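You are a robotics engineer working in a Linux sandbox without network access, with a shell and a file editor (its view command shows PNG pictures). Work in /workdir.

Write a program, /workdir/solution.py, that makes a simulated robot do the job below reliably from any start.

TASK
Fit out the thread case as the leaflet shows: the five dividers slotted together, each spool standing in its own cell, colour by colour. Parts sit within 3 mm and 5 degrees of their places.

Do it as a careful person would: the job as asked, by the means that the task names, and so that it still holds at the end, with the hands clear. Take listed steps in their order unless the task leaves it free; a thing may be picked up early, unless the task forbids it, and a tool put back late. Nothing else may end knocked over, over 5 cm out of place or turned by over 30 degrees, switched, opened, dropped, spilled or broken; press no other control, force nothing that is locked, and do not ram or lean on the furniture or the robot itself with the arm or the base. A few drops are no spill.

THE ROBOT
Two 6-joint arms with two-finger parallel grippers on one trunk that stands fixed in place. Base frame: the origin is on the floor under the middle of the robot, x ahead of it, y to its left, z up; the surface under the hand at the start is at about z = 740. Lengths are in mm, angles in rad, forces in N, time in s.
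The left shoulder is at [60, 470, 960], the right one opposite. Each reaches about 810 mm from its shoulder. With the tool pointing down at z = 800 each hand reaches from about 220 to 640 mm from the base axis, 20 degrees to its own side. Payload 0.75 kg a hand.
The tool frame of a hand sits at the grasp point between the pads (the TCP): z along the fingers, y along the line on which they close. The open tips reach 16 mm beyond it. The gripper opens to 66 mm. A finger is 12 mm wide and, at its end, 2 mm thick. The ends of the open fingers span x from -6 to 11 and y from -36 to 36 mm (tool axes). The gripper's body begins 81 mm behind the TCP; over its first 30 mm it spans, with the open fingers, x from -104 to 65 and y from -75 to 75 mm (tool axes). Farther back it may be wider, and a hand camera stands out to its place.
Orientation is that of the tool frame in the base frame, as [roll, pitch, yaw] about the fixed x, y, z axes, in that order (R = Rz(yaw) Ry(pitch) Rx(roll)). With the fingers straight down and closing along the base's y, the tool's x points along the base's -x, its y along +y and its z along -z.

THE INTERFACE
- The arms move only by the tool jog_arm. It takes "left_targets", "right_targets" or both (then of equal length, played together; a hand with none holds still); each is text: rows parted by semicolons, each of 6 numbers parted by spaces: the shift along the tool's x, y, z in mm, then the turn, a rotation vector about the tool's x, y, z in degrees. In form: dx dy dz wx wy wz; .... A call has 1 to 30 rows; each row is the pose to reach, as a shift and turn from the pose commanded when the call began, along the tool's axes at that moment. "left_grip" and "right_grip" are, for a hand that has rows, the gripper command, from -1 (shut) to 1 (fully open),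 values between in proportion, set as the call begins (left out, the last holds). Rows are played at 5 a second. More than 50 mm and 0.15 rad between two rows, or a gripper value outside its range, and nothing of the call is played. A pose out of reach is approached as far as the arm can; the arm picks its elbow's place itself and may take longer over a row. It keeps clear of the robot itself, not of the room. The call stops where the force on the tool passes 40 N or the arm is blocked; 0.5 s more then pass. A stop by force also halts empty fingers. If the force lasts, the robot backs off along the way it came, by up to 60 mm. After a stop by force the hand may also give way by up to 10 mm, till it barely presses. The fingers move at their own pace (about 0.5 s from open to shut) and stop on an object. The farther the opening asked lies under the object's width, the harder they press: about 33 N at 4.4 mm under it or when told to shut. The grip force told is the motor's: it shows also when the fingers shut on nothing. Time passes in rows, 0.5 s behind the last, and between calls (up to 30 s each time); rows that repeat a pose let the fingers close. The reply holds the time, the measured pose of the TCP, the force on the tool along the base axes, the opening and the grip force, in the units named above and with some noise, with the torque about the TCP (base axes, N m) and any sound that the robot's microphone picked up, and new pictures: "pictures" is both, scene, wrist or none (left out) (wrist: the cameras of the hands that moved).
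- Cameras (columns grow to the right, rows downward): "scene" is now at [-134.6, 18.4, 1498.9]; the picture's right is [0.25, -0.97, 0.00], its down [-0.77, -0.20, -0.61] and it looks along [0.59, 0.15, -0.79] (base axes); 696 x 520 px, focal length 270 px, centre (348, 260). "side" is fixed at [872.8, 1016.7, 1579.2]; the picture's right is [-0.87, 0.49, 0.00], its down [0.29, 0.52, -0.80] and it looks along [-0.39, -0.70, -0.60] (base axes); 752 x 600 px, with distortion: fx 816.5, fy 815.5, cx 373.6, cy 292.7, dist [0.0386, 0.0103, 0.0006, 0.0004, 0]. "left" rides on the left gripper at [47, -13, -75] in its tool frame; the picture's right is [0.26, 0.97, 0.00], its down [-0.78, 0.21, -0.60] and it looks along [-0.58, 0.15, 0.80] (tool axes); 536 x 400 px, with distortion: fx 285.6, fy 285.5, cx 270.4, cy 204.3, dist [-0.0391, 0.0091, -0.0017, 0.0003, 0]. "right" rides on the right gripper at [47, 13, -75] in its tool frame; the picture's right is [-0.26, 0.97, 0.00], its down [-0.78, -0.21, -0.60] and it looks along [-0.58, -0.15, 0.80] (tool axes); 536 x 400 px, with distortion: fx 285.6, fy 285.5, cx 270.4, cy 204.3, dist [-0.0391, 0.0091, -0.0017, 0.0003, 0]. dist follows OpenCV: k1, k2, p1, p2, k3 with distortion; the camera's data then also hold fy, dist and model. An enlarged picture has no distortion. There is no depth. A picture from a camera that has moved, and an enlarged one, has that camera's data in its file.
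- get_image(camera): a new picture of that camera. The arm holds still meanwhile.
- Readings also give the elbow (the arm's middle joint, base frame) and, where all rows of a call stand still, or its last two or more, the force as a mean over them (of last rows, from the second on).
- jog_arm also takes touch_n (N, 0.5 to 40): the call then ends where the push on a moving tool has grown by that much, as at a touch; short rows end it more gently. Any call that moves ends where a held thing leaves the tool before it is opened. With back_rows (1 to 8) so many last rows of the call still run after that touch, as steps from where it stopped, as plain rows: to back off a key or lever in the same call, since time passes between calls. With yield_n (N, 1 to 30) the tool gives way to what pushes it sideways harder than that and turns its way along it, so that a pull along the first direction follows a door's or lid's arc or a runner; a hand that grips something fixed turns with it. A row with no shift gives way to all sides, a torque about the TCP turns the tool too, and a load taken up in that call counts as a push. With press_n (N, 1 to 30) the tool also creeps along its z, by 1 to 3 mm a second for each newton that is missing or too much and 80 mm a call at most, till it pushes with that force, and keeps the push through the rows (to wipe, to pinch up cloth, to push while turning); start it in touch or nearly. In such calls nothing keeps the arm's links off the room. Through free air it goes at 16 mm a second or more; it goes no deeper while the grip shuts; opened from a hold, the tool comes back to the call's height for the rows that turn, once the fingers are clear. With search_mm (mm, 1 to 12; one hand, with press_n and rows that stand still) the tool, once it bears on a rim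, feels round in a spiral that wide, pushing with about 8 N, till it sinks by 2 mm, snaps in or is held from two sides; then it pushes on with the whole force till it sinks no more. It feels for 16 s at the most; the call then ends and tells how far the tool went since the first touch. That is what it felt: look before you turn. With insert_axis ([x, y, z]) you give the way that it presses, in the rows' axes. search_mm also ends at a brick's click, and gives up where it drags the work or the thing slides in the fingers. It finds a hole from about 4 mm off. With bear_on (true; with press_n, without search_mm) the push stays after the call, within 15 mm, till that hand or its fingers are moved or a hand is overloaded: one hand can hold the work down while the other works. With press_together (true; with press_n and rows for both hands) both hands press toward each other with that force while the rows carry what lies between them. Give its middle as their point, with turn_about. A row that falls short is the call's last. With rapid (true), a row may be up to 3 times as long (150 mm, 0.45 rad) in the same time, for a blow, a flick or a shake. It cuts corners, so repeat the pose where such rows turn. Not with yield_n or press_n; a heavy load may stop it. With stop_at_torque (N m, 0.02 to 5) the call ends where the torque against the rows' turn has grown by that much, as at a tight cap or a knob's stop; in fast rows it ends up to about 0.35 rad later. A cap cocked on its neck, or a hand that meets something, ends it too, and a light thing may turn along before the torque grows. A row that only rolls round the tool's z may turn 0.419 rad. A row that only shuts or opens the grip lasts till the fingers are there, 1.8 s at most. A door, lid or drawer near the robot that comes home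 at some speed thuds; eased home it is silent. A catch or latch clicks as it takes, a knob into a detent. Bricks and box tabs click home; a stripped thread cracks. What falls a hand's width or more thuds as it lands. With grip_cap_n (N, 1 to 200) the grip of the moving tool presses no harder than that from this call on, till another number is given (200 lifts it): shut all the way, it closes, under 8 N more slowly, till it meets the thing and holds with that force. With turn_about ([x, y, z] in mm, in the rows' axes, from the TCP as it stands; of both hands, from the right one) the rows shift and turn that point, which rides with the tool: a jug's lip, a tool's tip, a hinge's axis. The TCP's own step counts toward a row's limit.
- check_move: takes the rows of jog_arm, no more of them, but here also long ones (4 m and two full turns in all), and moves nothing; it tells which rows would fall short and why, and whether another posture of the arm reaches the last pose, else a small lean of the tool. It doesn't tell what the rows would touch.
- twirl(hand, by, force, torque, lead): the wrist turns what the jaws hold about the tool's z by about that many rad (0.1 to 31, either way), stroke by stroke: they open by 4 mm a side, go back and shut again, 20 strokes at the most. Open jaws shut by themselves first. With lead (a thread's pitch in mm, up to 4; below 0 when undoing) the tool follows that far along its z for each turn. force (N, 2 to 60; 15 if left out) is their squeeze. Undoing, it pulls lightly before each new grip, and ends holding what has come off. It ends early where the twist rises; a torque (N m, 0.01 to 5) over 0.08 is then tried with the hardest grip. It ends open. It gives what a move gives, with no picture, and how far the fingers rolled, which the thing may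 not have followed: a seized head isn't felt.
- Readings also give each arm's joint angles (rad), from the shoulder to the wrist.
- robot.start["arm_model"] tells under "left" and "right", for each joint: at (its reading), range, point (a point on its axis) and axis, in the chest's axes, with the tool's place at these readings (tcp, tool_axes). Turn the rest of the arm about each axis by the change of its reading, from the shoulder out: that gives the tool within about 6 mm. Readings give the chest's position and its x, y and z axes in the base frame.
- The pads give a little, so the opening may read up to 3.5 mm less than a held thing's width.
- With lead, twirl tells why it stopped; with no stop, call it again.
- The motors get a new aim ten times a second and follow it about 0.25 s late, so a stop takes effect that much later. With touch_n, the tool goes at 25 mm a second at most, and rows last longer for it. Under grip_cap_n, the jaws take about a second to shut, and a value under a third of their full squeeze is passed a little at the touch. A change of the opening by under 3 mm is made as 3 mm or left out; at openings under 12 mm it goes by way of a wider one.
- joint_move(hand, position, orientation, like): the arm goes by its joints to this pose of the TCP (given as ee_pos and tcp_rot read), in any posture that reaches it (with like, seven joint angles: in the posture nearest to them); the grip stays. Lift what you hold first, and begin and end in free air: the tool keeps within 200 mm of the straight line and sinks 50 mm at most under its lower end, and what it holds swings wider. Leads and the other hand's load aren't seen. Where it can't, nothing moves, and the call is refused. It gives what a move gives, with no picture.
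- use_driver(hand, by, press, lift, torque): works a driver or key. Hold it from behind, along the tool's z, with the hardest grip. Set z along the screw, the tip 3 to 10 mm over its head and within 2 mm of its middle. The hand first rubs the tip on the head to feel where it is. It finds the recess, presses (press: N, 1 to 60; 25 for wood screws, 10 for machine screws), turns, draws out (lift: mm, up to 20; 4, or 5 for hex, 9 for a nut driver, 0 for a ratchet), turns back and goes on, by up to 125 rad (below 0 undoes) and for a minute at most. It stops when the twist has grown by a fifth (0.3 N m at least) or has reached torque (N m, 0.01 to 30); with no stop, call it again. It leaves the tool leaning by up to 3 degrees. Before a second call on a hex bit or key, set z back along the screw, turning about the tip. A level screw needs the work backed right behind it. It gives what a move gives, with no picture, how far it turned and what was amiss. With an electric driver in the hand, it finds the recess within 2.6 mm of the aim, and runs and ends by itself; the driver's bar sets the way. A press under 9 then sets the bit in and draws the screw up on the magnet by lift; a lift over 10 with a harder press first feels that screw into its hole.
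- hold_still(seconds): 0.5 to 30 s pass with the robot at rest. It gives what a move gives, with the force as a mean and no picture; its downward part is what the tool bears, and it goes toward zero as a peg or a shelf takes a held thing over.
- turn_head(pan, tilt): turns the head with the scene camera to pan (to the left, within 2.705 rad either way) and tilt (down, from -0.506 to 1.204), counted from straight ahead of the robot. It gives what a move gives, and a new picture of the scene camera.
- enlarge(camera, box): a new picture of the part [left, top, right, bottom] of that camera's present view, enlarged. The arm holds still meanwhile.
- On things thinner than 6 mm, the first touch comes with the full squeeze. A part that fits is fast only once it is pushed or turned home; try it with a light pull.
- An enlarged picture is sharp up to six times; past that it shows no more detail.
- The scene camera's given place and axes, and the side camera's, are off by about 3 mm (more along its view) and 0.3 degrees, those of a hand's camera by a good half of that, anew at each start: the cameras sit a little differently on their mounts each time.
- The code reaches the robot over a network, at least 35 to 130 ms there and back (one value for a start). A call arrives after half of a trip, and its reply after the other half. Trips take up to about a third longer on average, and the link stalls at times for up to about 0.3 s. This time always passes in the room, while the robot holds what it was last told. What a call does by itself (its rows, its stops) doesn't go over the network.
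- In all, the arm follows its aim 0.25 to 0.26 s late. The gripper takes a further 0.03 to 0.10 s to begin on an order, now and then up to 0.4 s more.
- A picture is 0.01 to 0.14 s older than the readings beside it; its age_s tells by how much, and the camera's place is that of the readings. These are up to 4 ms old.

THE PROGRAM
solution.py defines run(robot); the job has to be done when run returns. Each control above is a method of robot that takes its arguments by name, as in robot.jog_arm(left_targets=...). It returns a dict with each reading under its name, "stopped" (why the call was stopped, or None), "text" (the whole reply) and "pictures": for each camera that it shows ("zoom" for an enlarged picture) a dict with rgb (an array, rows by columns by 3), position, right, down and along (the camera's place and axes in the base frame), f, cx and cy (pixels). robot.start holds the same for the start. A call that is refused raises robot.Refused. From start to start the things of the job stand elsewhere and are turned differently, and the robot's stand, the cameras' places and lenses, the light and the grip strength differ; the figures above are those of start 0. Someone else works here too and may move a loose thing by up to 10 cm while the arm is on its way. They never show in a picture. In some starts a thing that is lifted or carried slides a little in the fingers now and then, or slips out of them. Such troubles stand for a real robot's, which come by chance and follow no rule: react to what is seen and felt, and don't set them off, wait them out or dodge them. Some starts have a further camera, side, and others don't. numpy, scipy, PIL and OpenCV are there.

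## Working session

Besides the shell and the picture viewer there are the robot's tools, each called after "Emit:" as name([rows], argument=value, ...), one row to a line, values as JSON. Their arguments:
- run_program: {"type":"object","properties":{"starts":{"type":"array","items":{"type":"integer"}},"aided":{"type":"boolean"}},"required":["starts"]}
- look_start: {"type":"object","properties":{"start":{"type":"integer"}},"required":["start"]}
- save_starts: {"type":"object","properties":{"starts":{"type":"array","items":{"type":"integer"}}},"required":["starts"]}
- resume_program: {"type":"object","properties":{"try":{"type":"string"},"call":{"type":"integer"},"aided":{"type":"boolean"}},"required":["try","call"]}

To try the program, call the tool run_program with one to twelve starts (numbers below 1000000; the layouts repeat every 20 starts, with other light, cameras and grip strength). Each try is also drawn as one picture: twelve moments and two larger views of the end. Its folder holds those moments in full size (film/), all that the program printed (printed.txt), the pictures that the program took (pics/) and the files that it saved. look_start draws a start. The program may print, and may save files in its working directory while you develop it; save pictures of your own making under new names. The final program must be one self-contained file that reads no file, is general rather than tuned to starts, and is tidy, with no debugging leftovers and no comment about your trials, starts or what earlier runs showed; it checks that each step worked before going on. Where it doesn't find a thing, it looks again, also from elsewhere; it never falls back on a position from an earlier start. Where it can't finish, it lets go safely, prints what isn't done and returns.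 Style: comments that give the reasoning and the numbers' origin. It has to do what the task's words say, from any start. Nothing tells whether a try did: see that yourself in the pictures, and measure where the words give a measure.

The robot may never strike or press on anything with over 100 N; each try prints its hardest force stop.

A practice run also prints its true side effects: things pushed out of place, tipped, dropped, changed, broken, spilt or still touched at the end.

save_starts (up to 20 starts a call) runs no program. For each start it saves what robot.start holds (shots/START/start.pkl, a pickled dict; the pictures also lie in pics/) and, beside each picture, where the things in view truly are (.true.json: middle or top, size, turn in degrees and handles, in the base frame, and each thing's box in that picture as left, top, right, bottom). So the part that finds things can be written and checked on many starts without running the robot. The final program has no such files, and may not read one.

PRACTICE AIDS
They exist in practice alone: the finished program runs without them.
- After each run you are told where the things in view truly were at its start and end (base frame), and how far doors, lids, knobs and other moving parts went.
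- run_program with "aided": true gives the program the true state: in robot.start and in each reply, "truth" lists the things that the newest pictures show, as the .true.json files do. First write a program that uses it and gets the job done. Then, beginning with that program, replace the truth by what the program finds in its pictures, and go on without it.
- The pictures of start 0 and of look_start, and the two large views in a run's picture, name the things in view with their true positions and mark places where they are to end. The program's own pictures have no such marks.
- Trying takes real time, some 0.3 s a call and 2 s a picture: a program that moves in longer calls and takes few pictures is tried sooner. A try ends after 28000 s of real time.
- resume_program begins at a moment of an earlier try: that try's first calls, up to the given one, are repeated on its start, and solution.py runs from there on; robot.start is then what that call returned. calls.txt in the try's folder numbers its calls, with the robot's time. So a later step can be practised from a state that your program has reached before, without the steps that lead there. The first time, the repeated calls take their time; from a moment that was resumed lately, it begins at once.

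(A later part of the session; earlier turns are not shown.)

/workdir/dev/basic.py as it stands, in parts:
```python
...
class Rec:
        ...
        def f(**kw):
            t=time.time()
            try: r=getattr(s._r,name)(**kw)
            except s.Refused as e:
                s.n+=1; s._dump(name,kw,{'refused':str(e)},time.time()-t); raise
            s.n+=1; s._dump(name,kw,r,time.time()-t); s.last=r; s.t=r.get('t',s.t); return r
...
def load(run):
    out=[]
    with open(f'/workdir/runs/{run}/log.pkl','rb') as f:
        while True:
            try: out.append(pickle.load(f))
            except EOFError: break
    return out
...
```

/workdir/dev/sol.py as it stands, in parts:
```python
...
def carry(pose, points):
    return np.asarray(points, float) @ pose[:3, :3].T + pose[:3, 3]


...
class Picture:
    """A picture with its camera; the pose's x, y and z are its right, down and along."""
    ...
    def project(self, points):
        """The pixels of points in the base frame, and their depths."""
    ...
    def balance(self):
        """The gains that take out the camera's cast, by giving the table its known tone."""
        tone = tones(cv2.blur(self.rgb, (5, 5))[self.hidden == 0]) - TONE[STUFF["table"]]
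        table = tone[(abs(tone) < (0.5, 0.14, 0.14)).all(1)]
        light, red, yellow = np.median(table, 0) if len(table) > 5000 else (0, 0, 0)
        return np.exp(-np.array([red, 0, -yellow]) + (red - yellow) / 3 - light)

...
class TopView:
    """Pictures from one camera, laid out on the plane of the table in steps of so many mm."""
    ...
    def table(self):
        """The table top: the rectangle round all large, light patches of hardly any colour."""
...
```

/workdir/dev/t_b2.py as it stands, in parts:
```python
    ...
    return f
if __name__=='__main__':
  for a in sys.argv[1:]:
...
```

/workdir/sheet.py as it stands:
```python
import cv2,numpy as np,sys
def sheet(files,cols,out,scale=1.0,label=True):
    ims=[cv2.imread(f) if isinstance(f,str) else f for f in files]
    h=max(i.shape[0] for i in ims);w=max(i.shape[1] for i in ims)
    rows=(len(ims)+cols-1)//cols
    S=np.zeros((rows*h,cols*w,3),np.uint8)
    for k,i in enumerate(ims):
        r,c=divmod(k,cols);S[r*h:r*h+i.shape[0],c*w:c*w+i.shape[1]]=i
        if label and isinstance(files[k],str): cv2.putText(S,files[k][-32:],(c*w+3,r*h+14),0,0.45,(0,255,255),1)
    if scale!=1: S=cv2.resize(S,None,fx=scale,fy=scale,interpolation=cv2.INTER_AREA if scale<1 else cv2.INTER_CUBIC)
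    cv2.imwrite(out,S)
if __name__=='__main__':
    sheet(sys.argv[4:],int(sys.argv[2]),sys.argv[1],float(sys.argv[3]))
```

```bash
cd /workdir; ls runs/020_start313/pics/*right.png | sed 's/.*\///' | tr '\n' ' '; sed -n 275,306p src/e_room.py; cat src/h_job.py
```

```text
000_right.png 035_right.png 039_right.png 043_right.png 047_right.png 069_right.png 339_right.png 342_right.png 358_right.png 363_right.png 366_right.png 370_right.png 376_right.png 380_right.png 385_right.png 389_right.png 393_right.png 397_right.png 410_right.png 413_right.png 426_right.png 429_right.png 449_right.png 452_right.png 465_right.png 468_right.png 481_right.png 484_right.png 503_right.png 506_right.png 519_right.png 522_right.png 535_right.png 538_right.png 557_right.png 560_right.png 573_right.png 576_right.png 588_right.png 591_right.png 610_right.png 613_right.png 626_right.png 629_right.png 642_right.png 645_right.png 663_right.png 666_right.png 679_right.png 682_right.png 695_right.png 698_right.png 716_right.png 719_right.png 732_right.png 735_right.png 747_right.png 750_right.png 769_right.png 772_right.png 784_right.png 788_right.png 800_right.png 803_right.png 822_right.png 825_right.png 837_right.png 840_right.png 853_right.png 856_right.png 874_right.png 877_right.png 890_right.png 893_right.png 905_right.png 908_right.png         freedoms = [leeway([self.scene, *pictures], (0, 0, 6), (0.7, 0.7, 0))]
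        freedoms += [sliding([body], 15, 1) for body in self.parts]
        for _ in range(2):
            Fit([(picture, self.parts) for picture in pictures], self.bodies, freedoms, 3)

    def find_knob(self, pictures):
        """The case looks the same both ways round but for its knob, which is far yellower than
        anything it may be seen against."""
        yellow = []
        for _ in range(2):
            tone, _ = self.tone_of(self.case, STUFF["brass"], pictures)
            yellow.append((tone[:, 2] > 0.75).sum() / (len(tone) + 10))
            self.case.pose = self.case.pose @ HALF_TURN
        if yellow[1] > yellow[0]:
            self.case.pose = self.case.pose @ HALF_TURN

    def find_dividers(self, pictures):
        for divider, y in zip(self.dividers, RACK_AT):
            if divider.pose is None:
                divider.pose, divider.on = self.rack.pose @ shift(0, y, PLANK + 15), self.rack
        for divider in self.dividers:
            if not self.stayed(divider, pictures):
                self.find_part(divider, pictures, TopView(pictures, 6))

    def survey(self):
        """Find everything with the head camera; the arms have to be out of the way."""
        first = self.home is None
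        if first:
            data = self.robot.turn_head(pan=self.pans[0], tilt=0.9)["pictures"]["scene"]
            self.pans.append(self.pans.pop(0))
            self.scene = self.hide_arms(Picture(data, self.balance["scene"]))
            self.table = TopView([self.scene], 8).table()
# ---------------------------------------------------------------------------------------------
# The spools, and the job as a whole.
# ---------------------------------------------------------------------------------------------

# Grasps across the thread, by the angle between the fingers and the spool's axis. From above they
# take it high up, which keeps them out of the cell; from the side they take it at the middle and
# with their tips, which keeps them off the table.
ANGLES = np.outer((0, 12, 21, 28, 35, 41, 42, 50, 70, 90, 105, 120), (1, -1)).ravel()[1:]
KINDS = np.digitize(abs(ANGLES), (42, 55))
ABOVE, ASLANT, SIDE = range(3)
AROUND = np.array(turns(10, stop=360))
SPOOL_GRASPS = np.array([AROUND @ shift(z=(50, 38, 30)[kind]) @ tilted(angle)
                         @ shift(z=(0, -2, -9)[kind]) for angle, kind in zip(ANGLES, KINDS)])
NARROW = 12.0                       # the fingers' gape where room is short
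GAPES = np.where(KINDS == SIDE, NARROW, GAPE)
UPRIGHT, LAID = [np.eye(4)], list(turns(45, stop=360) @ LYING)
LIFT = 72.0                         # a spool's foot then clears the tops of the others by 12 mm
SEATED = 2.2                        # the task's 3 mm, less what a measurement may be off by

# The next move with a spool: who takes it, how, and where it goes.
Move = collections.namedtuple("Move", "cost arm tool gape place", defaults=[None] * 4)


def uneven(tools):
    """The cost of having one finger lower than the other."""
    return (tools[..., 2, 1] / 0.2) ** 2


class Job(Fitter):
    """Stands the spools in their cells, and sees the steps through in their order."""

    checked = False                 # whether the case was gone over since the last spool went in

    def free_spots(self, part, rests):
        """Poses in which a part could be left for a moment, each with a cost for lack of room."""
        points = TopView.grid(np.arange(270, 560, 30), np.arange(-570, 571, 30)).reshape(-1, 3)
        inset = self.board.shape.half - abs(carry(inv(self.board.pose), points))
        on_board = (inset[:, :2] > 25).all(1)
        points[:, 2] = TABLE + PLANK * on_board
        gaps = [np.where(on_board & (body is self.board), np.inf, body.distance(points + 4 * Z))
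                for body in self.bodies if body is not part]
        room = np.min(gaps + [-self.table.distance(points)], 0)
        return [(shift(*point) @ rest, (45 / gap) ** 2)
                for point, gap in zip(points, room) for rest in rests
                if gap > part.shape.radius - 3 + 12 * lean(rest)]

    def plan_way(self, spool, goal, spots):
        """The first move of the cheapest way to the goal, straight or by way of one of the spots;
        with no goal, to any spot from which the spool can be stood up. The room for the hand takes
        long to work out, so that is done only for whichever way is the cheapest so far."""
        start, end = 0, 1
        places = np.array([spool.pose, np.eye(4) if goal is None else goal, *(p for p, _ in spots)])
        detours = np.array([np.inf, 0] + [2 + cost for _, cost in spots])
        tools = places[:, None, None] @ SPOOL_GRASPS
        # Both of these go by place, arm and grasp: the cost, and the best side to come from.
        costs = np.stack([(self.effort(arm, tools, LIFT) + uneven(tools)).min(2)
                          for arm in self.arms], 1)
        sides = {}
        # Taken by its top, a lying spool would hang on the pads' grip alone and might swing down.
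        costs = np.where((places[:, 2, 2, None, None] < 0.5) & (KINDS == ABOVE), np.inf, costs)
        if goal is None:
            costs[end], detours[end] = np.where(KINDS == SIDE, np.inf, 0), np.inf
            sides = {(end, *key): None for key in np.ndindex(costs[end].shape)}
        while True:
            there, onward = costs[start] + costs, costs + costs[end]
            onward[end] = 0
            total = there.min((1, 2)) + onward.min((1, 2)) + detours
            via = total.argmin()
            if np.isinf(total[via]):
                return Move(np.inf)
            first, second = (divmod(leg[via].argmin(), len(ANGLES)) for leg in (there, onward))
            needed = {(start, *first), (via, *first)}
            needed |= set() if via == end else {(via, *second), (end, *second)}
            if needed <= sides.keys():
                arm, grasp = first
                tool = tools[start, grasp, sides[start, arm, grasp]]
                return Move(there[via].min(), self.arms[arm], tool, GAPES[grasp], places[via])
            for key in needed - sides.keys():
                place, arm, grasp = key
                width = THREAD + (NARROW if place == end else GAPES[grasp])
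                costs[key], sides[key] = self.best(self.arms[arm], tools[place, grasp], width, LIFT,
                                                   [spool], uneven(tools[place, grasp]))

    def plan_spool(self, spool, goal):
        """The next move with a spool: straight into its cell, or else, to be taken anew, upright
        or at least lying at a better place."""
        move = self.plan_way(spool, goal, self.free_spots(spool, UPRIGHT))
        if move.cost > (11 if spool.source is None else CRAMPED) and lean(spool.pose) > FALLEN:
            move = self.plan_way(spool, None, self.free_spots(spool, LAID))
        self.need_room(spool, move.cost)
        return move

    def plan_held(self, arm, goal):
        """Where a spool that is in the hand already can go as it is held: best into its cell."""
        spots = [(goal, -12)] + self.free_spots(arm.held, UPRIGHT + LAID)
        tools = np.array([pose for pose, _ in spots])[:, None] @ AROUND @ inv(arm.hold)
        extra = uneven(tools) + np.c_[[cost + 5 * lean(pose) for pose, cost in spots]]
        _, number = self.best(arm, np.concatenate(tools), THREAD + 7, LIFT, (), extra.ravel())
        if number is None:
            raise Trouble(f"the {arm.held.name} cannot be set down as it is held")
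        return spots[number // len(AROUND)][0]

    def set_down(self, arm, place):
        """Lower the held spool onto a place, centre it just above, and let go."""
        spool, base = arm.held, self.ground(carry(place, arm.held.shape.middle)) or self.table
        wanted = (self.case, spool) if base is self.case else (spool,)
        tools = place @ AROUND @ inv(arm.hold)
        plans = [(*self.best(arm, tools, THREAD + gape, LIFT, (), uneven(tools) + 24 / gape), gape)
                 for gape in (GAPE, NARROW, 7)]
        _, number, gape = min(plans, key=by_score)
        if number is None:
            raise Trouble(f"the {spool.name} cannot be set down as it is held")
        place = inv(base.pose) @ place @ AROUND[number]

        def tool(height):
            return shift(z=height) @ base.pose @ place @ inv(arm.hold)

        self.go(arm, tool(LIFT))
        self.look(arm, *wanted, wide=True)
        arm.settle(tool(40), 3)
        arm.settle(tool(9), 3)
        self.look(arm, *wanted)
        within = 1.1 if base is self.case else 4
        for _ in range(4):
            arm.settle(tool(2), within, 6)
            self.look(arm, *wanted)
            off = spool.middle - carry(base.pose @ place, spool.shape.middle)
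            if norm(off[:2]) < within and off[2] < 4:
                break
        self.let_go(arm, gape + 1, 60)
        spool.pose = shift(*off[:2]) @ base.pose @ place
        self.measure(arm, spool)

    def misfit(self, spool):
        """How far a spool's foot or top is from where it belongs."""
        if spool.pose is None or spool.on is not self.case:
            return np.inf
        ends, cell = np.outer((0, SPOOL_HEIGHT), Z), CELLS[self.spools.index(spool)]
        return norm(carry(inv(self.case.pose @ cell) @ spool.pose, ends) - ends, axis=1).max()

    def measure(self, arm, *spools):
        """Look at spools; those that are near enough to their places count as seated."""
        for spool in spools:
            spool.slot = None
        self.look(arm, *spools, *[self.case] * (spools[0].on is self.case))
        for spool in spools:
            if self.misfit(spool) < SEATED:
                spool.slot = inv(self.case.pose) @ spool.pose

    def inspect(self, *spools):
        middle = np.mean([spool.middle for spool in spools], 0)
        arm = self.nearest(middle)
        self.acquaint(arm)
        if not self.view(arm, middle, 190) and not self.view(arm, middle, 260):
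            raise Trouble(f"the {spools[0].name} is too far off to be measured")
        self.measure(arm, *spools)

    def check_case(self):
        """A finger may have nudged a neighbour: measure all spools anew, six at a time."""
        for side in (-1, 1):
            self.inspect(*(one for one, cell in zip(self.spools, CELLS) if cell[0, 3] * side > 0))
        self.checked = True

    def fit_spool(self, spool, cell):
        """Bring a spool one move nearer to its cell."""
        self.acquaint(self.nearest(self.board.middle))
        unsure = spool.pose is None or lean(spool.pose) > FALLEN or spool.missed
        if unsure and spool.on not in self.arms:
            self.search(spool)
        if self.misfit(spool) < 6:                  # nearly right: measure again before meddling
            self.inspect(spool)
            if spool.slot is not None:
                return
        self.checked = False
        if spool.on in self.arms:
            arm, place = spool.on, self.plan_held(spool.on, self.case.pose @ cell)
        else:
            _, arm, tool, gape, place = self.plan_spool(spool, self.case.pose @ cell)
            self.pick(arm, spool, tool, THREAD, LIFT, gape)
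        into_case = self.ground(place[:3, 3]) is self.case
        self.set_down(arm, self.case.pose @ cell if into_case else place)

    def make_room(self):
        """Move away whichever loose thing is nearest to the part that is hemmed in."""
        part, self.hemmed_in = self.hemmed_in, None
        if part.pose is None:
            return
        points = carry(part.pose, part.shape.outline(Z, 9)[0])
        loose = [spool for spool in self.spools if spool in self.parts and spool.slot is None]
        gap, body = min(((body.distance(points).min(), body) for body in (self.case, *loose)
                         if body is not part), key=by_score)
        if gap < 30 and body is not self.case:
            _, arm, tool, gape, place = self.plan_spool(body, None)
            self.acquaint(arm)
            self.pick(arm, body, tool, THREAD, LIFT, gape)
            self.set_down(arm, place)
        elif gap < 30 and self.ground(part.middle) is not self.case:
            nearby = [shift(*40 * way[:3, 0]) @ self.case.pose for way in COMPASS]
            self.drag(max(self.case_places([37], (0, -18, 18)) if self.placed else nearby,
                          key=self.case_room))

    def steps(self):
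        """What is left to do, in the leaflet's order: each a name, a method and its arguments."""
        if self.hemmed_in:
            yield f"make room round the {self.hemmed_in.name}", self.make_room
        for number in range(sum(divider.slot is not None for divider in self.dividers), len(SLOTS)):
            yield f"slot in {self.dividers[number].name} {number + 1}", self.fit_divider
        if not self.placed:
            yield "put the case back", self.return_case
        for spool, cell in zip(self.spools, CELLS):
            if spool.slot is None:
                yield f"stand the {spool.name} in its cell", self.fit_spool, spool, cell
        if not self.checked:
            yield "check the case", self.check_case

    def withdraw(self):
        """Take the hands out of whatever they were at; what they still hold stays in them."""
        for arm in self.arms:
            if norm(arm.goal - arm.rest) > 0.01:
                arm.follow([arm.q] * 3, push=TOUCHING)
                if arm.held and arm.width < arm.grip - 2:
                    arm.held.pose = arm.held.on = arm.held = None
                if arm.held:
                    arm.line(raised(arm.pose, max(0, TABLE + 130 - arm.pose[2, 3])), strict=False)
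                    if not self.find_load(arm):
                        self.put_back()
                if not arm.held:
                    self.let_go(arm, 10, max(0, TABLE + 120 - arm.pose[2, 3]))
                    self.park(arm)

    def put_back(self):
        """Set down what a hand still holds: where it was taken, or else on a free spot."""
        for arm in (arm for arm in self.arms if arm.held):
            rests = SPOOL_RESTS if arm.held in self.spools else DIVIDER_RESTS
            rests = [way @ rest for kind in rests for rest in kind[::3] for way in BOTH_WAYS]
            spots = [arm.held.source] + [pose for pose, _ in self.free_spots(arm.held, rests)]
            tools = np.array(spots) @ inv(arm.hold)
            extra = uneven(tools) + 10 * (np.arange(len(spots)) > 0)
            tool = tools[self.best(arm, tools, arm.width + 8, 60, (), extra)[1] or 0]
            self.go(arm, raised(tool, 60))
            arm.line(tool, 8, push=TOUCHING)
            self.let_go(arm, 8, 60)

    def work(self):
        """Go through the steps, with ten tries for each; after a mishap, look the table over."""
        tries, lost = collections.Counter(), True
        while step := next(self.steps(), None):
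            name, method, *arguments = step
            if tries[name] == 10:
                print("Not done:", "; ".join(step[0] for step in self.steps()))
                break
            try:
                if lost:
                    self.withdraw()
                    self.survey()
                    lost = False
                    continue
                method(*arguments)
            except (Trouble, self.robot.Refused) as trouble:
                print(f"While trying to {name}: {trouble}")
                lost = True
            tries[name] += 1
        for finish in (self.put_back, self.withdraw):
            with contextlib.suppress(Trouble, self.robot.Refused):
                finish()


def run(robot):
    Job(robot).work()
```

View /workdir/runs/020_start313/film.png

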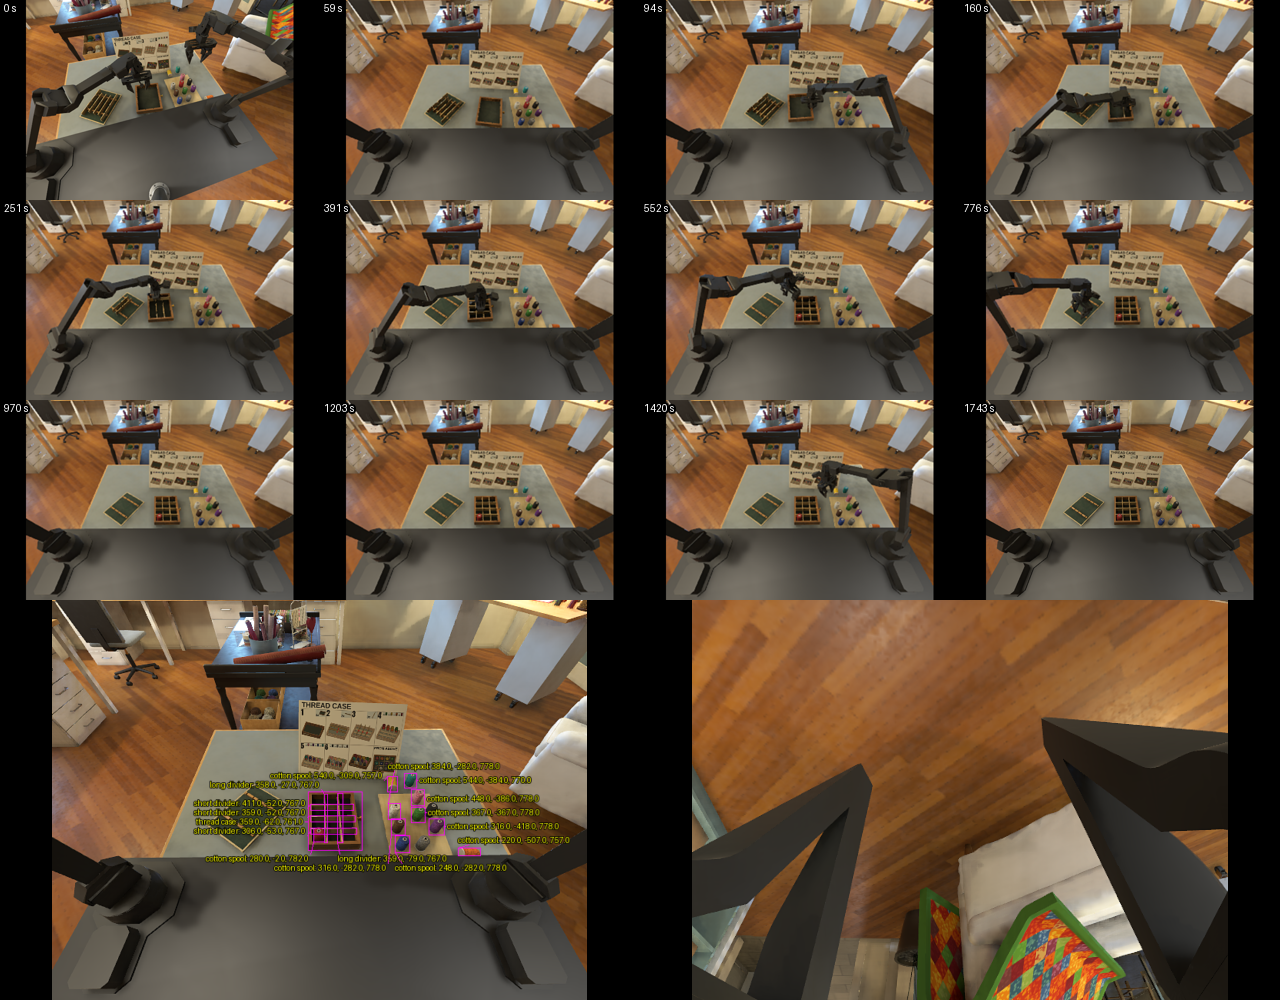

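```bash
cd /workdir; sed -n 375,470p runs/020_start313/calls.txt | tr '\n' ';'; echo; ls runs/020_start313/pics/*.png | sed 's/.*\///;s/.png//' | awk -F_ '$1>=393 && $1<=520' | tr '\n' ' '; cat dev/see.py; sed -n 1,60p dev/redo.py
```

```text
375 551.9 s jog_arm;376 552.7 s jog_arm;377 552.8 s enlarge;378 558.2 s jog_arm;379 559.0 s jog_arm;380 559.1 s enlarge;381 566.7 s jog_arm;382 571.7 s jog_arm;383 572.7 s jog_arm;384 572.8 s enlarge;385 577.3 s jog_arm;386 578.0 s jog_arm;387 578.1 s enlarge;388 586.1 s jog_arm;389 592.7 s jog_arm;390 594.3 s jog_arm;391 595.0 s jog_arm;392 595.1 s enlarge;393 599.4 s jog_arm;394 600.2 s jog_arm;395 600.2 s enlarge;396 603.5 s jog_arm;397 604.4 s jog_arm;398 605.2 s jog_arm;399 611.2 s jog_arm;400 611.4 s enlarge;401 611.5 s enlarge;402 611.6 s enlarge;403 619.8 s jog_arm;404 620.6 s jog_arm;405 620.7 s enlarge;406 624.9 s jog_arm;407 625.7 s jog_arm;408 625.7 s enlarge;409 634.6 s jog_arm;410 641.2 s jog_arm;411 642.8 s jog_arm;412 643.5 s jog_arm;413 643.6 s enlarge;414 649.0 s jog_arm;415 649.7 s jog_arm;416 649.8 s enlarge;417 656.8 s jog_arm;418 661.0 s jog_arm;419 661.8 s jog_arm;420 661.9 s enlarge;421 666.5 s jog_arm;422 667.3 s jog_arm;423 667.4 s enlarge;424 675.6 s jog_arm;425 682.2 s jog_arm;426 683.6 s jog_arm;427 684.3 s jog_arm;428 684.4 s enlarge;429 689.4 s jog_arm;430 690.1 s jog_arm;431 690.2 s enlarge;432 697.3 s jog_arm;433 702.3 s jog_arm;434 703.1 s jog_arm;435 703.1 s enlarge;436 707.8 s jog_arm;437 708.6 s jog_arm;438 708.6 s enlarge;439 716.0 s jog_arm;440 722.8 s jog_arm;441 724.4 s jog_arm;442 725.2 s jog_arm;443 725.2 s enlarge;444 729.2 s jog_arm;445 730.0 s jog_arm;446 730.1 s enlarge;447 732.9 s jog_arm;448 733.9 s jog_arm;449 734.6 s jog_arm;450 740.6 s jog_arm;451 740.7 s enlarge;452 740.8 s enlarge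;453 740.8 s enlarge;454 748.3 s jog_arm;455 749.1 s jog_arm;456 749.1 s enlarge;457 753.6 s jog_arm;458 754.3 s jog_arm;459 754.4 s enlarge;460 762.5 s jog_arm;461 769.1 s jog_arm;462 770.7 s jog_arm;463 771.5 s jog_arm;464 771.5 s enlarge;465 776.4 s jog_arm;466 777.1 s jog_arm;467 777.2 s enlarge;468 783.8 s jog_arm;469 788.0 s jog_arm;470 788.8 s jog_arm;
393_right 394_zoom 397_right 398_zoom 402_left 403_zoom 405_left 406_zoom 410_right 411_zoom 413_right 414_zoom 419_left 420_zoom 422_left 423_zoom 426_right 427_zoom 429_right 430_zoom 435_left 436_zoom 438_left 439_zoom 444_zoom 445_zoom 446_zoom 449_right 450_zoom 452_right 453_zoom 457_left 458_zoom 460_left 461_zoom 465_right 466_zoom 468_right 469_zoom 473_left 474_zoom 476_left 477_zoom 481_right 482_zoom 484_right 485_zoom 489_left 490_zoom 492_left 493_zoom 499_zoom 500_zoom 501_zoom 503_right 504_zoom 506_right 507_zoom 511_left 512_zoom 515_left 516_zoom 519_right 520_zoom """see.py run call... : redo the looks that ended at these calls and draw them into v/a.png"""
from redo import *
from harness import rel
import glob
for f in glob.glob('/workdir/v/*.png'): os.remove(f)
args=[a for a in sys.argv[1:] if a[0]!='-']; run=args[0]; r=Stub(run); S={s[0]+2:s for s in states(run) if s[1]=='look'}; ims=[]
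for n in map(int,args[1:]):
    J,a,k=restore(S[n],r)
    try: J.look(*a,**k)
    except Trouble as e: print(e)
    fit=FITS[-1]; print(n,*[(b.name,round(fit.support(b)[0],2),rel(J,b)) for b in a[1:]])
    im=show(fit,1.3 if '-w' in sys.argv else 1.0); ims.append(im[:,:697] if '-w' in sys.argv else im); cv2.putText(ims[-1],str(n),(4,16),0,.6,(0,255,255),2)
sheet(ims,2 if '-w' in sys.argv else 1,'/workdir/v/a.png')
"""Redo a recorded step (look, survey) offline with the present code."""
from util import *
import io
class Stub:
    class Refused(Exception): pass
    def __init__(s,run): s.L=[l for l in load(run) if l[1]!='note']; s.n=0; s.off=s.L[1][0]-1
    @property
    def start(s): return full(s.L[0][3])
    def __getattr__(s,name):
        def f(**kw):
            s.n+=1; l=s.L[s.n-s.off]; assert l[1]==name,(s.n,name,l[1]); return full(l[3])
        return f
def states(run):
    out=[]
    with open(f'/workdir/runs/{run}/states.pkl','rb') as f:
        while True:
            try: out.append(pickle.load(f))
            except EOFError: return out
def unsnap(b,r):
    class U(pickle.Unpickler):
        def persistent_load(s,k): return r if k=='r' else SLOTS[int(k[4])] if k[0]=='s' else None
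    return U(io.BytesIO(b)).load()
FITS=[]
class Fit2(sol.Fit):
    def __init__(s,looks,bodies,freedoms,reach,*a,**k):
        super().__init__(looks,bodies,freedoms,reach,*a,**k); s.looks,s.freedoms,s.reach0=looks,freedoms,reach; FITS.append(s); del FITS[:-3]
sol.Fit=Fit2
def restore(st,r,cls=None):
    d,a,k=unsnap(st[2],r); J=(cls or Job).__new__(cls or Job); J.__dict__.update(d); r.n=st[0]; return J,a,k
def show(fit,scale=1.3):
    ims=[draw(p,fit.edges,scale*400/p.size[1]) for p,_ in fit.looks]; n=min(map(len,ims)); return np.hstack([i[:n] for i in ims])
_restore=restore
def restore(st,r,cls=None):
    J,a,k=_restore(st,r,cls); J.case.shape,J.rack.shape=case_shape(),rack_shape()
    for s,c in zip(J.spools,COLOURS): s.shape=spool_shape(c)
    if J.table is not None: J.surround=Body('surround',surround_shape(*J.table.shape.half[:2]),J.table.pose)
    if J.rack.pose is not None and J.rack.pose[0,0]<0: J.rack.pose=J.rack.pose@HALF_TURN
    J.leaflet.shape,J.board.shape=leaflet_shape(),board_shape()
    return J,a,k
```

```bash
cd /workdir; rm -f v/*.png; python3 - <<'E'
import cv2,json,numpy as np
d='runs/020_start313/pics/'
ns='449_right 452_right 457_left 460_left 465_right 468_right 473_left 476_left 481_right'.split()
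ims=[]
for n in ns:
    im=cv2.imread(d+n+'.png'); j=json.load(open(d+n+'.json')); print(n,np.round(j['position']),np.round(j['along'],2))
    im=cv2.resize(im,(440,328)); cv2.putText(im,n,(4,16),0,.6,(0,255,255),2); ims.append(im)
cv2.imwrite('v/a.png',np.vstack([np.hstack(ims[i:i+3]) for i in (0,3,6)]))
E
```

```text
449_right [ 248. -416.  983.] [ 0.15 -0.16 -0.98]
452_right [ 231. -155.  979.] [ 0.23 -0.07 -0.97]
457_left [257.  16. 982.] [ 0.12  0.17 -0.98]
460_left [233. 232. 984.] [ 0.19  0.05 -0.98]
465_right [ 374. -424.  986.] [ 0.36 -0.19 -0.91]
468_right [ 369. -199.  985.] [ 0.38  0.11 -0.92]
473_left [325.  79. 972.] [ 0.52 -0.29 -0.81]
476_left [370. 268. 990.] [ 0.38 -0.03 -0.92]
481_right [ 512. -423.  974.] [ 0.58 -0.18 -0.79]
```

View /workdir/v/a.png

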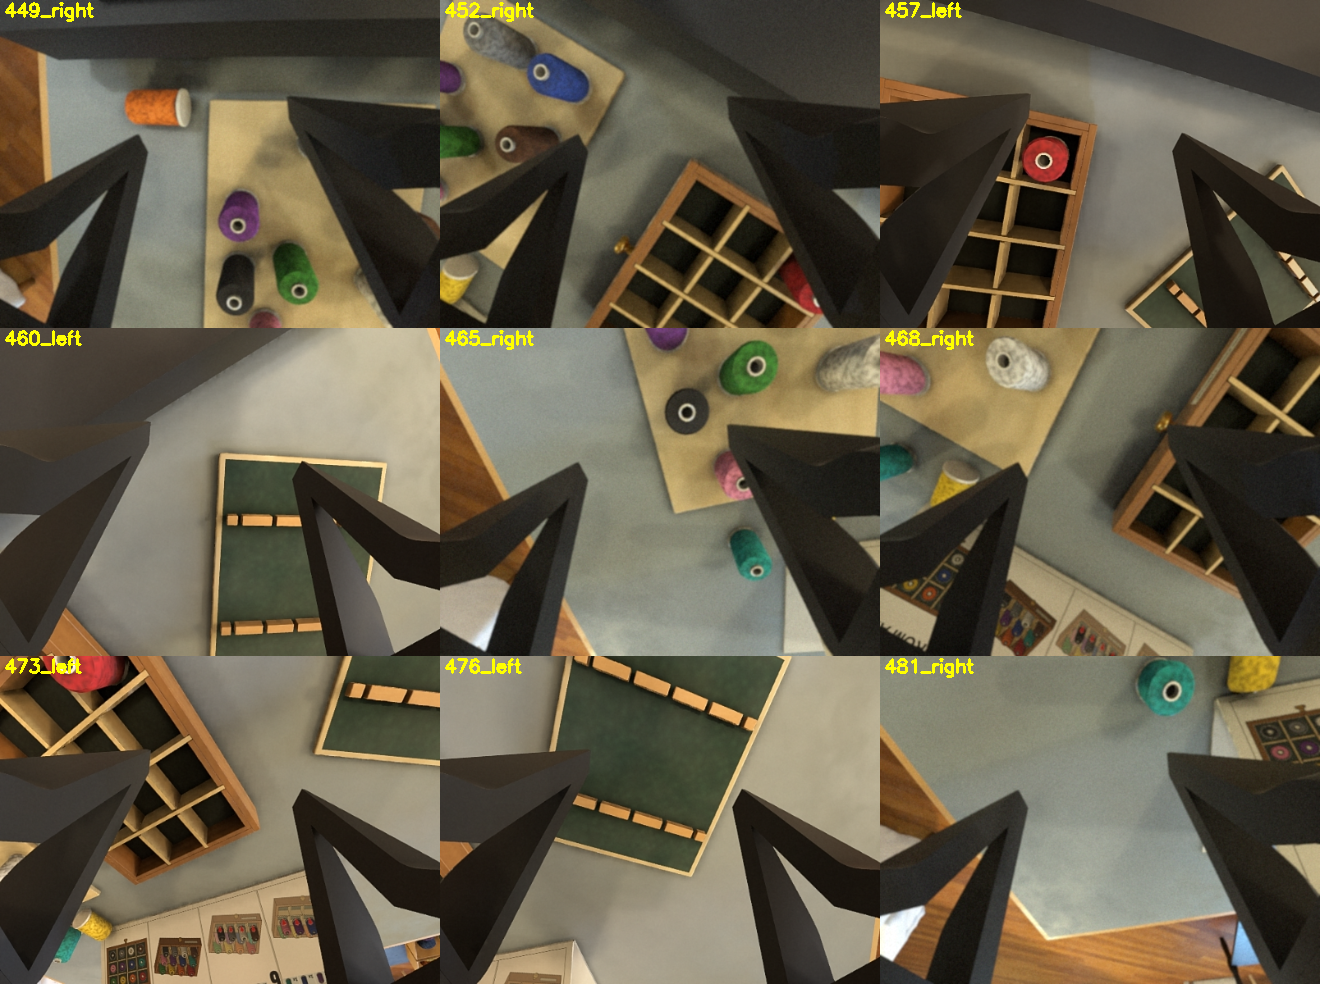

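```bash
cd /workdir; sed -n 1,110p src/c_fit.py; grep -n "TONES" -B3 -A22 src/b_shapes.py | sed -n 1,70p; cat runs/020_start313/pics/449_right.json; cat runs/020_start313/pics/015_scene.json
```

```text
# ---------------------------------------------------------------------------------------------
# Measuring: the parts' edges are drawn into the pictures and moved until they meet the real ones.
# ---------------------------------------------------------------------------------------------

def tones(rgb):
    r, g, b = np.moveaxis(np.log(rgb + np.float32(6)), -1, 0)     # 6: above the cameras' grain
    return np.stack([(r + g + b) / 3, r - g, g - b], -1)


def likeness(tone, stuff):
    """0..1: how well tones pass for that stuff; long-tailed, since shadows are tinted."""
    expected = TONE[stuff]
    off = tone - expected
    # The 6 that is added before the log makes a colour paler in deep shade.
    pale = (1 - 6 * np.exp(-tone[..., :1])) / (1 - 6 * np.exp(-expected[..., :1]))
    off[..., 1:] += expected[..., 1:] * (1 - pale)
    off[..., 0] = np.maximum(off[..., 0], 0.5 * off[..., 0] - 0.3)     # shade can be deep
    return (1 + ((off / TONE_SPREAD[stuff]) ** 2).sum(-1) / 8) ** -3


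class Picture:
    """A picture with its camera; the pose's x, y and z are its right, down and along."""

    def __init__(self, data, balance=1.0):
        self.rgb = np.asarray(data["rgb"], np.float32) * np.float32(balance)
        self.size = np.array(self.rgb.shape[1::-1])
        self.focal = np.array([data["f"], data.get("fy", data["f"])])
        self.centre = np.array([data["cx"], data["cy"]]) - 0.5     # the data count from a corner
        self.dist = np.array(data.get("dist", np.zeros(5)), float)
        u, _, v = np.linalg.svd(np.c_[data["right"], data["down"], data["along"]])
        self.pose = frame(u @ v, data["position"])
        self.hidden = np.zeros(self.rgb.shape[:2], np.uint8)      # where the robot is in the way

    def project(self, points):
        """The pixels of points in the base frame, and their depths."""
        local = (np.atleast_2d(points) - self.pose[:3, 3]) @ self.pose[:3, :3]
        x, y = (local[:, :2] / np.maximum(local[:, 2:], 1)).T
        k1, k2, p1, p2, k3 = self.dist
        r2 = np.minimum(x * x + y * y, 2)
        gain = 1 + r2 * (k1 + r2 * (k2 + r2 * k3)) + 2 * np.clip(p1 * y + p2 * x, -0.01, 0.01)
        return np.c_[x * gain + p2 * r2, y * gain + p1 * r2] * self.focal + self.centre, local[:, 2]

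    def rays(self, pixels):
        flat = (np.reshape(pixels, (-1, 1, 2)) - self.centre) / self.focal
        flat = cv2.undistortPoints(flat, np.eye(3), self.dist)[:, 0]
        return unit(np.c_[flat, np.ones(len(flat))]) @ self.pose[:3, :3].T

    def shows(self, pixels):
        cell = np.clip(np.round(pixels), 0, self.size - 1).astype(int)
        inside = ((pixels > 1) & (pixels < self.size - 2)).all(-1)
        return inside & (self.hidden[cell[..., 1], cell[..., 0]] == 0)

    def colours(self, pixels):
        return cv2.remap(self.rgb, pixels.astype(np.float32), None, cv2.INTER_LINEAR,
                         borderMode=cv2.BORDER_REPLICATE)

    def balance(self):
        """The gains that take out the camera's cast, by giving the table its known tone."""
        tone = tones(cv2.blur(self.rgb, (5, 5))[self.hidden == 0]) - TONE[STUFF["table"]]
        table = tone[(abs(tone) < (0.5, 0.14, 0.14)).all(1)]
        light, red, yellow = np.median(table, 0) if len(table) > 5000 else (0, 0, 0)
        return np.exp(-np.array([red, 0, -yellow]) + (red - yellow) / 3 - light)

    def hide(self, corners):
        """Leave out what lies behind the convex hull of these points."""
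        pixels, depth = self.project(corners)
        if (depth > 1).sum() > 2:
            hull = cv2.convexHull(np.clip(pixels[depth > 1], -9000, 9000).astype(np.int32))
            cv2.fillConvexPoly(self.hidden, hull, 1)


def cast(bodies, eye, rays):
    """What each ray meets first: distance, stuff, and a number for the face (-1: the table)."""
    distance = np.full(len(rays), np.inf)
    stuff, face = np.full(len(rays), STUFF["table"]), np.full(len(rays), -1)
    for number, body in enumerate(bodies):
        middle = body.middle - eye
        near = np.flatnonzero(middle @ middle - (rays @ middle) ** 2 < body.shape.radius ** 2)
        if len(near):
            hit = body.shape.cast(carry(inv(body.pose), eye), rays[near] @ body.pose[:3, :3])
            first = hit[0] < distance[near]
            near = near[first]
            distance[near], stuff[near] = hit[0][first], hit[1][first]
            face[near] = hit[2][first] + 100 * number
    return distance, stuff, face


class Edges:
    """Points on the edges of a body that a picture should show, each with the places across
    the edge where the picture has a step between the two colours that are to be expected."""

    CHOICES = 4

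    def __init__(self, picture, body, bodies, reach, spacing):
        self.picture, self.body = picture, body
        self.count = 0
        eye = picture.pose[:3, 3]
        step = spacing * max(norm(body.middle - eye) - body.shape.radius / 2, 70) / picture.focal[0]
        local, ways = body.shape.outline(carry(inv(body.pose), eye), step)
        points = carry(body.pose, local)
        pixels, depth = picture.project(points)
        keep = np.flatnonzero(picture.shows(pixels) & (depth > 30))
        sight = points[keep] - eye
        keep = keep[cast(bodies, eye, unit(sight))[0] > norm(sight, axis=1) - 1]
        if not len(keep):
            return
        along = picture.project(carry(body.pose, local[keep] + 0.1 * ways[keep]))[0] - pixels[keep]
        across = unit(along)[:, ::-1] * (1, -1)
        # An edge needs a clear strip on either side. A crease, between two faces of one stuff, is
        # too faint to be told from others until the fit is nearly right.
12-
13-# A tone is (mean of the logs of R, G and B; log R/G; log G/B). Shade and exposure change only
14-# the first figure, and the cameras' casts move the other two by about 0.05.
15:TONES = {
16-    "table": (4.60, 0.02, 0.18), "board": (4.55, 0.18, 0.45), "felt": (3.70, 0.00, 0.30),
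17-    "oak": (4.25, 0.43, 0.62), "birch": (4.60, 0.22, 0.54), "core": (4.60, 0.10, 0.24),
18-    "bore": (3.90, 0.08, 0.20), "brass": (4.10, 0.35, 1.00), "baize": (3.50, -0.05, 0.38),
19-    "paper": (4.80, 0.08, 0.27), "ink": (4.10, 0.17, 0.39), "robot": (3.80, 0.05, 0.10),
20-    "beyond": (4.30, 0.28, 0.45),
21-    "red": (3.85, 1.12, 0.21), "orange": (4.15, 0.68, 1.00), "yellow": (4.28, 0.23, 1.37),
22-    "green": (3.92, -0.50, 0.90), "teal": (4.05, -0.90, 0.23), "blue": (4.00, -0.20, -0.44),
23-    "purple": (4.15, 0.55, -0.47), "pink": (4.45, 0.56, 0.03), "brown": (3.75, 0.35, 0.46),
24-    "white": (4.85, 0.06, 0.25), "grey": (4.38, 0.05, 0.19), "black": (3.40, 0.07, 0.20),
25-}
26:STUFF = {name: number for number, name in enumerate(TONES)}
27:TONE = np.array(list(TONES.values()), np.float32)
28-# Strong colours pale in shade and in glare, so they are allowed to stray farther.
29-TONE_SPREAD = np.c_[np.full(len(TONE), 0.55),
30-                    0.07 + 0.17 * abs(TONE[:, 1:] - TONE[0, 1:])].astype(np.float32)
31-TONE_SPREAD[STUFF["beyond"]] *= 2       # past the table's edge there is mostly wood, but not only
32-SCATTER = np.random.default_rng(0).uniform(size=(400, 3))       # for sampling a volume
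33-
34-
35-class Boxes:
36-    """A shape made of boxes along its own axes, each (stuff, x0, x1, y0, y1, z0, z1). Boxes of
37-    a plain stuff only stand in for the real form, so their edges are not measured by."""
38-
39-    def __init__(self, boxes, plain=()):
40-        self.stuff = np.array([STUFF[box[0]] for box in boxes])
41-        spans = np.sort(np.array([box[1:] for box in boxes], np.float32).reshape(-1, 3, 2))
42-        self.low, self.high = spans[..., 0], spans[..., 1]
43-        self.half = (self.high.max(0) - self.low.min(0)) / 2
44-        self.middle, self.radius = self.low.min(0) + self.half, norm(self.half)
45-        self.edges = [(np.insert(corner, axis, span[axis, 0]), axis, np.ptp(span[axis]))
46-                      for span, box in zip(spans, boxes) if box[0] not in plain
47-                      for axis in range(3)
48-                      for corner in itertools.product(*np.delete(span, axis, 0))]
49-
{"position": [248.4, -415.6, 982.9], "right": [-0.0987, 0.9792, -0.1769], "down": [0.9844, 0.1221, 0.1266], "along": [0.1455, -0.1616, -0.976], "f": 285.6, "cx": 270.4, "cy": 204.3, "fy": 285.5, "dist": [-0.0391, 0.0091, -0.0017, 0.0003, 0], "model": "radial", "age_s": 0.092}{"position": [-131.5, -0.2, 1500.1], "right": [-0.0017, -1.0, 0.0], "down": [-0.7828, 0.0013, -0.6223], "along": [0.6223, -0.001, -0.7828], "f": 313.3, "cx": 348.0, "cy": 260.0, "age_s": 0.089}
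```

```bash
cd /workdir; cat > dev/t_table.py <<'E'
"""t_table.py run... : draw the table estimate of runs from their saved pictures"""
from util import *
import glob,json
def pic(f):
    d=json.load(open(f[:-4]+'.json')); d['rgb']=cv2.imread(f)[:,:,::-1]; return d
def scene(run):
    fs=sorted(glob.glob(f'/workdir/runs/{run}/pics/*_scene.png'))
    if len(fs)<2: return None,None
    b=Picture(pic(fs[0])).balance(); return Picture(pic(fs[1]),b),b
if __name__=='__main__':
    ims=[]
    for run in sys.argv[1:]:
        p,b=scene(run)
        if p is None: continue
        t=TopView([p],8).table(); a,c,_=t.shape.half
        C=carry(t.pose,np.array([(a,c,0),(a,-c,0),(-a,-c,0),(-a,c,0)]))
        print(run,np.round(b,2),'x',C[:,0].min().round(),C[:,0].max().round(),'y',np.sort(C[:,1]).round())
        im=np.clip(p.rgb[:,:,::-1],0,255).astype(np.uint8).copy(); cv2.polylines(im,[p.project(C)[0].astype(np.int32)],True,(0,255,255),1); cv2.putText(im,run,(4,136),0,.6,(0,255,255),2); ims.append(im[120:380])
    if len(ims)<=8: sheet(ims,2,'/workdir/v/a.png')
E
rm -f v/*.png; python3 dev/t_table.py $(ls runs | grep -E '^0(19|20)'); python3 dev/t_table.py 020_start313 012_start73
```

```text
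019_start300 [0.97 0.99 0.94] x 244.0 996.0 y [-556. -556.  620.  620.]
019_start301 [1.04 1.1  1.11] x 244.0 996.0 y [-492. -492.  676.  676.]
019_start302 [0.97 1.01 0.99] x 252.0 996.0 y [-492. -492.  668.  668.]
019_start303 [1.04 1.11 1.1 ] x 268.0 996.0 y [-548. -548.  620.  620.]
019_start304 [1.08 1.09 1.04] x 308.0 996.0 y [-652. -652.  540.  540.]
019_start305 [0.91 1.   1.  ] x 244.0 996.0 y [-548. -548.  628.  628.]
019_start306 [1.07 1.07 1.01] x 244.0 948.0 y [-548. -548.  628.  628.]
019_start307 [1.22 1.25 1.22] x 244.0 996.0 y [-692. -692.  476.  476.]
019_start308 [1.06 1.06 1.02] x 260.0 996.0 y [-668. -668.  516.  516.]
019_start309 [1.08 1.08 0.99] x 244.0 980.0 y [-652. -652.  524.  524.]
020_start310 [1.08 1.11 1.07] x 244.0 996.0 y [-556. -556.  612.  612.]
020_start311 [1.13 1.13 1.09] x 244.0 996.0 y [-540. -540.  628.  628.]
020_start312 [0.87 0.93 0.9 ] x 260.0 996.0 y [-500. -500.  668.  668.]
020_start313 [0.98 1.02 0.97] x 244.0 996.0 y [-644. -644.  532.  532.]
020_start314 [1.08 1.15 1.12] x 260.0 996.0 y [-652. -652.  524.  524.]
020_start315 [1.08 1.11 1.05] x 244.0 996.0 y [-604. -604.  572.  572.]
020_start316 [1.02 1.06 1.04] x 244.0 932.0 y [-604. -604.  572.  572.]
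020_start317 [1.08 1.14 1.12] x 244.0 996.0 y [-596. -596.  580.  580.]
020_start318 [1.17 1.19 1.13] x 244.0 996.0 y [-556. -556.  620.  620.]
020_start319 [1.04 1.05 1.  ] x 244.0 996.0 y [-548. -548.  628.  628.]
020_start313 [0.98 1.02 0.97] x 244.0 996.0 y [-644. -644.  532.  532.]
012_start73 [1.01 1.1  1.09] x 244.0 996.0 y [-660. -660.  532.  532.]
```

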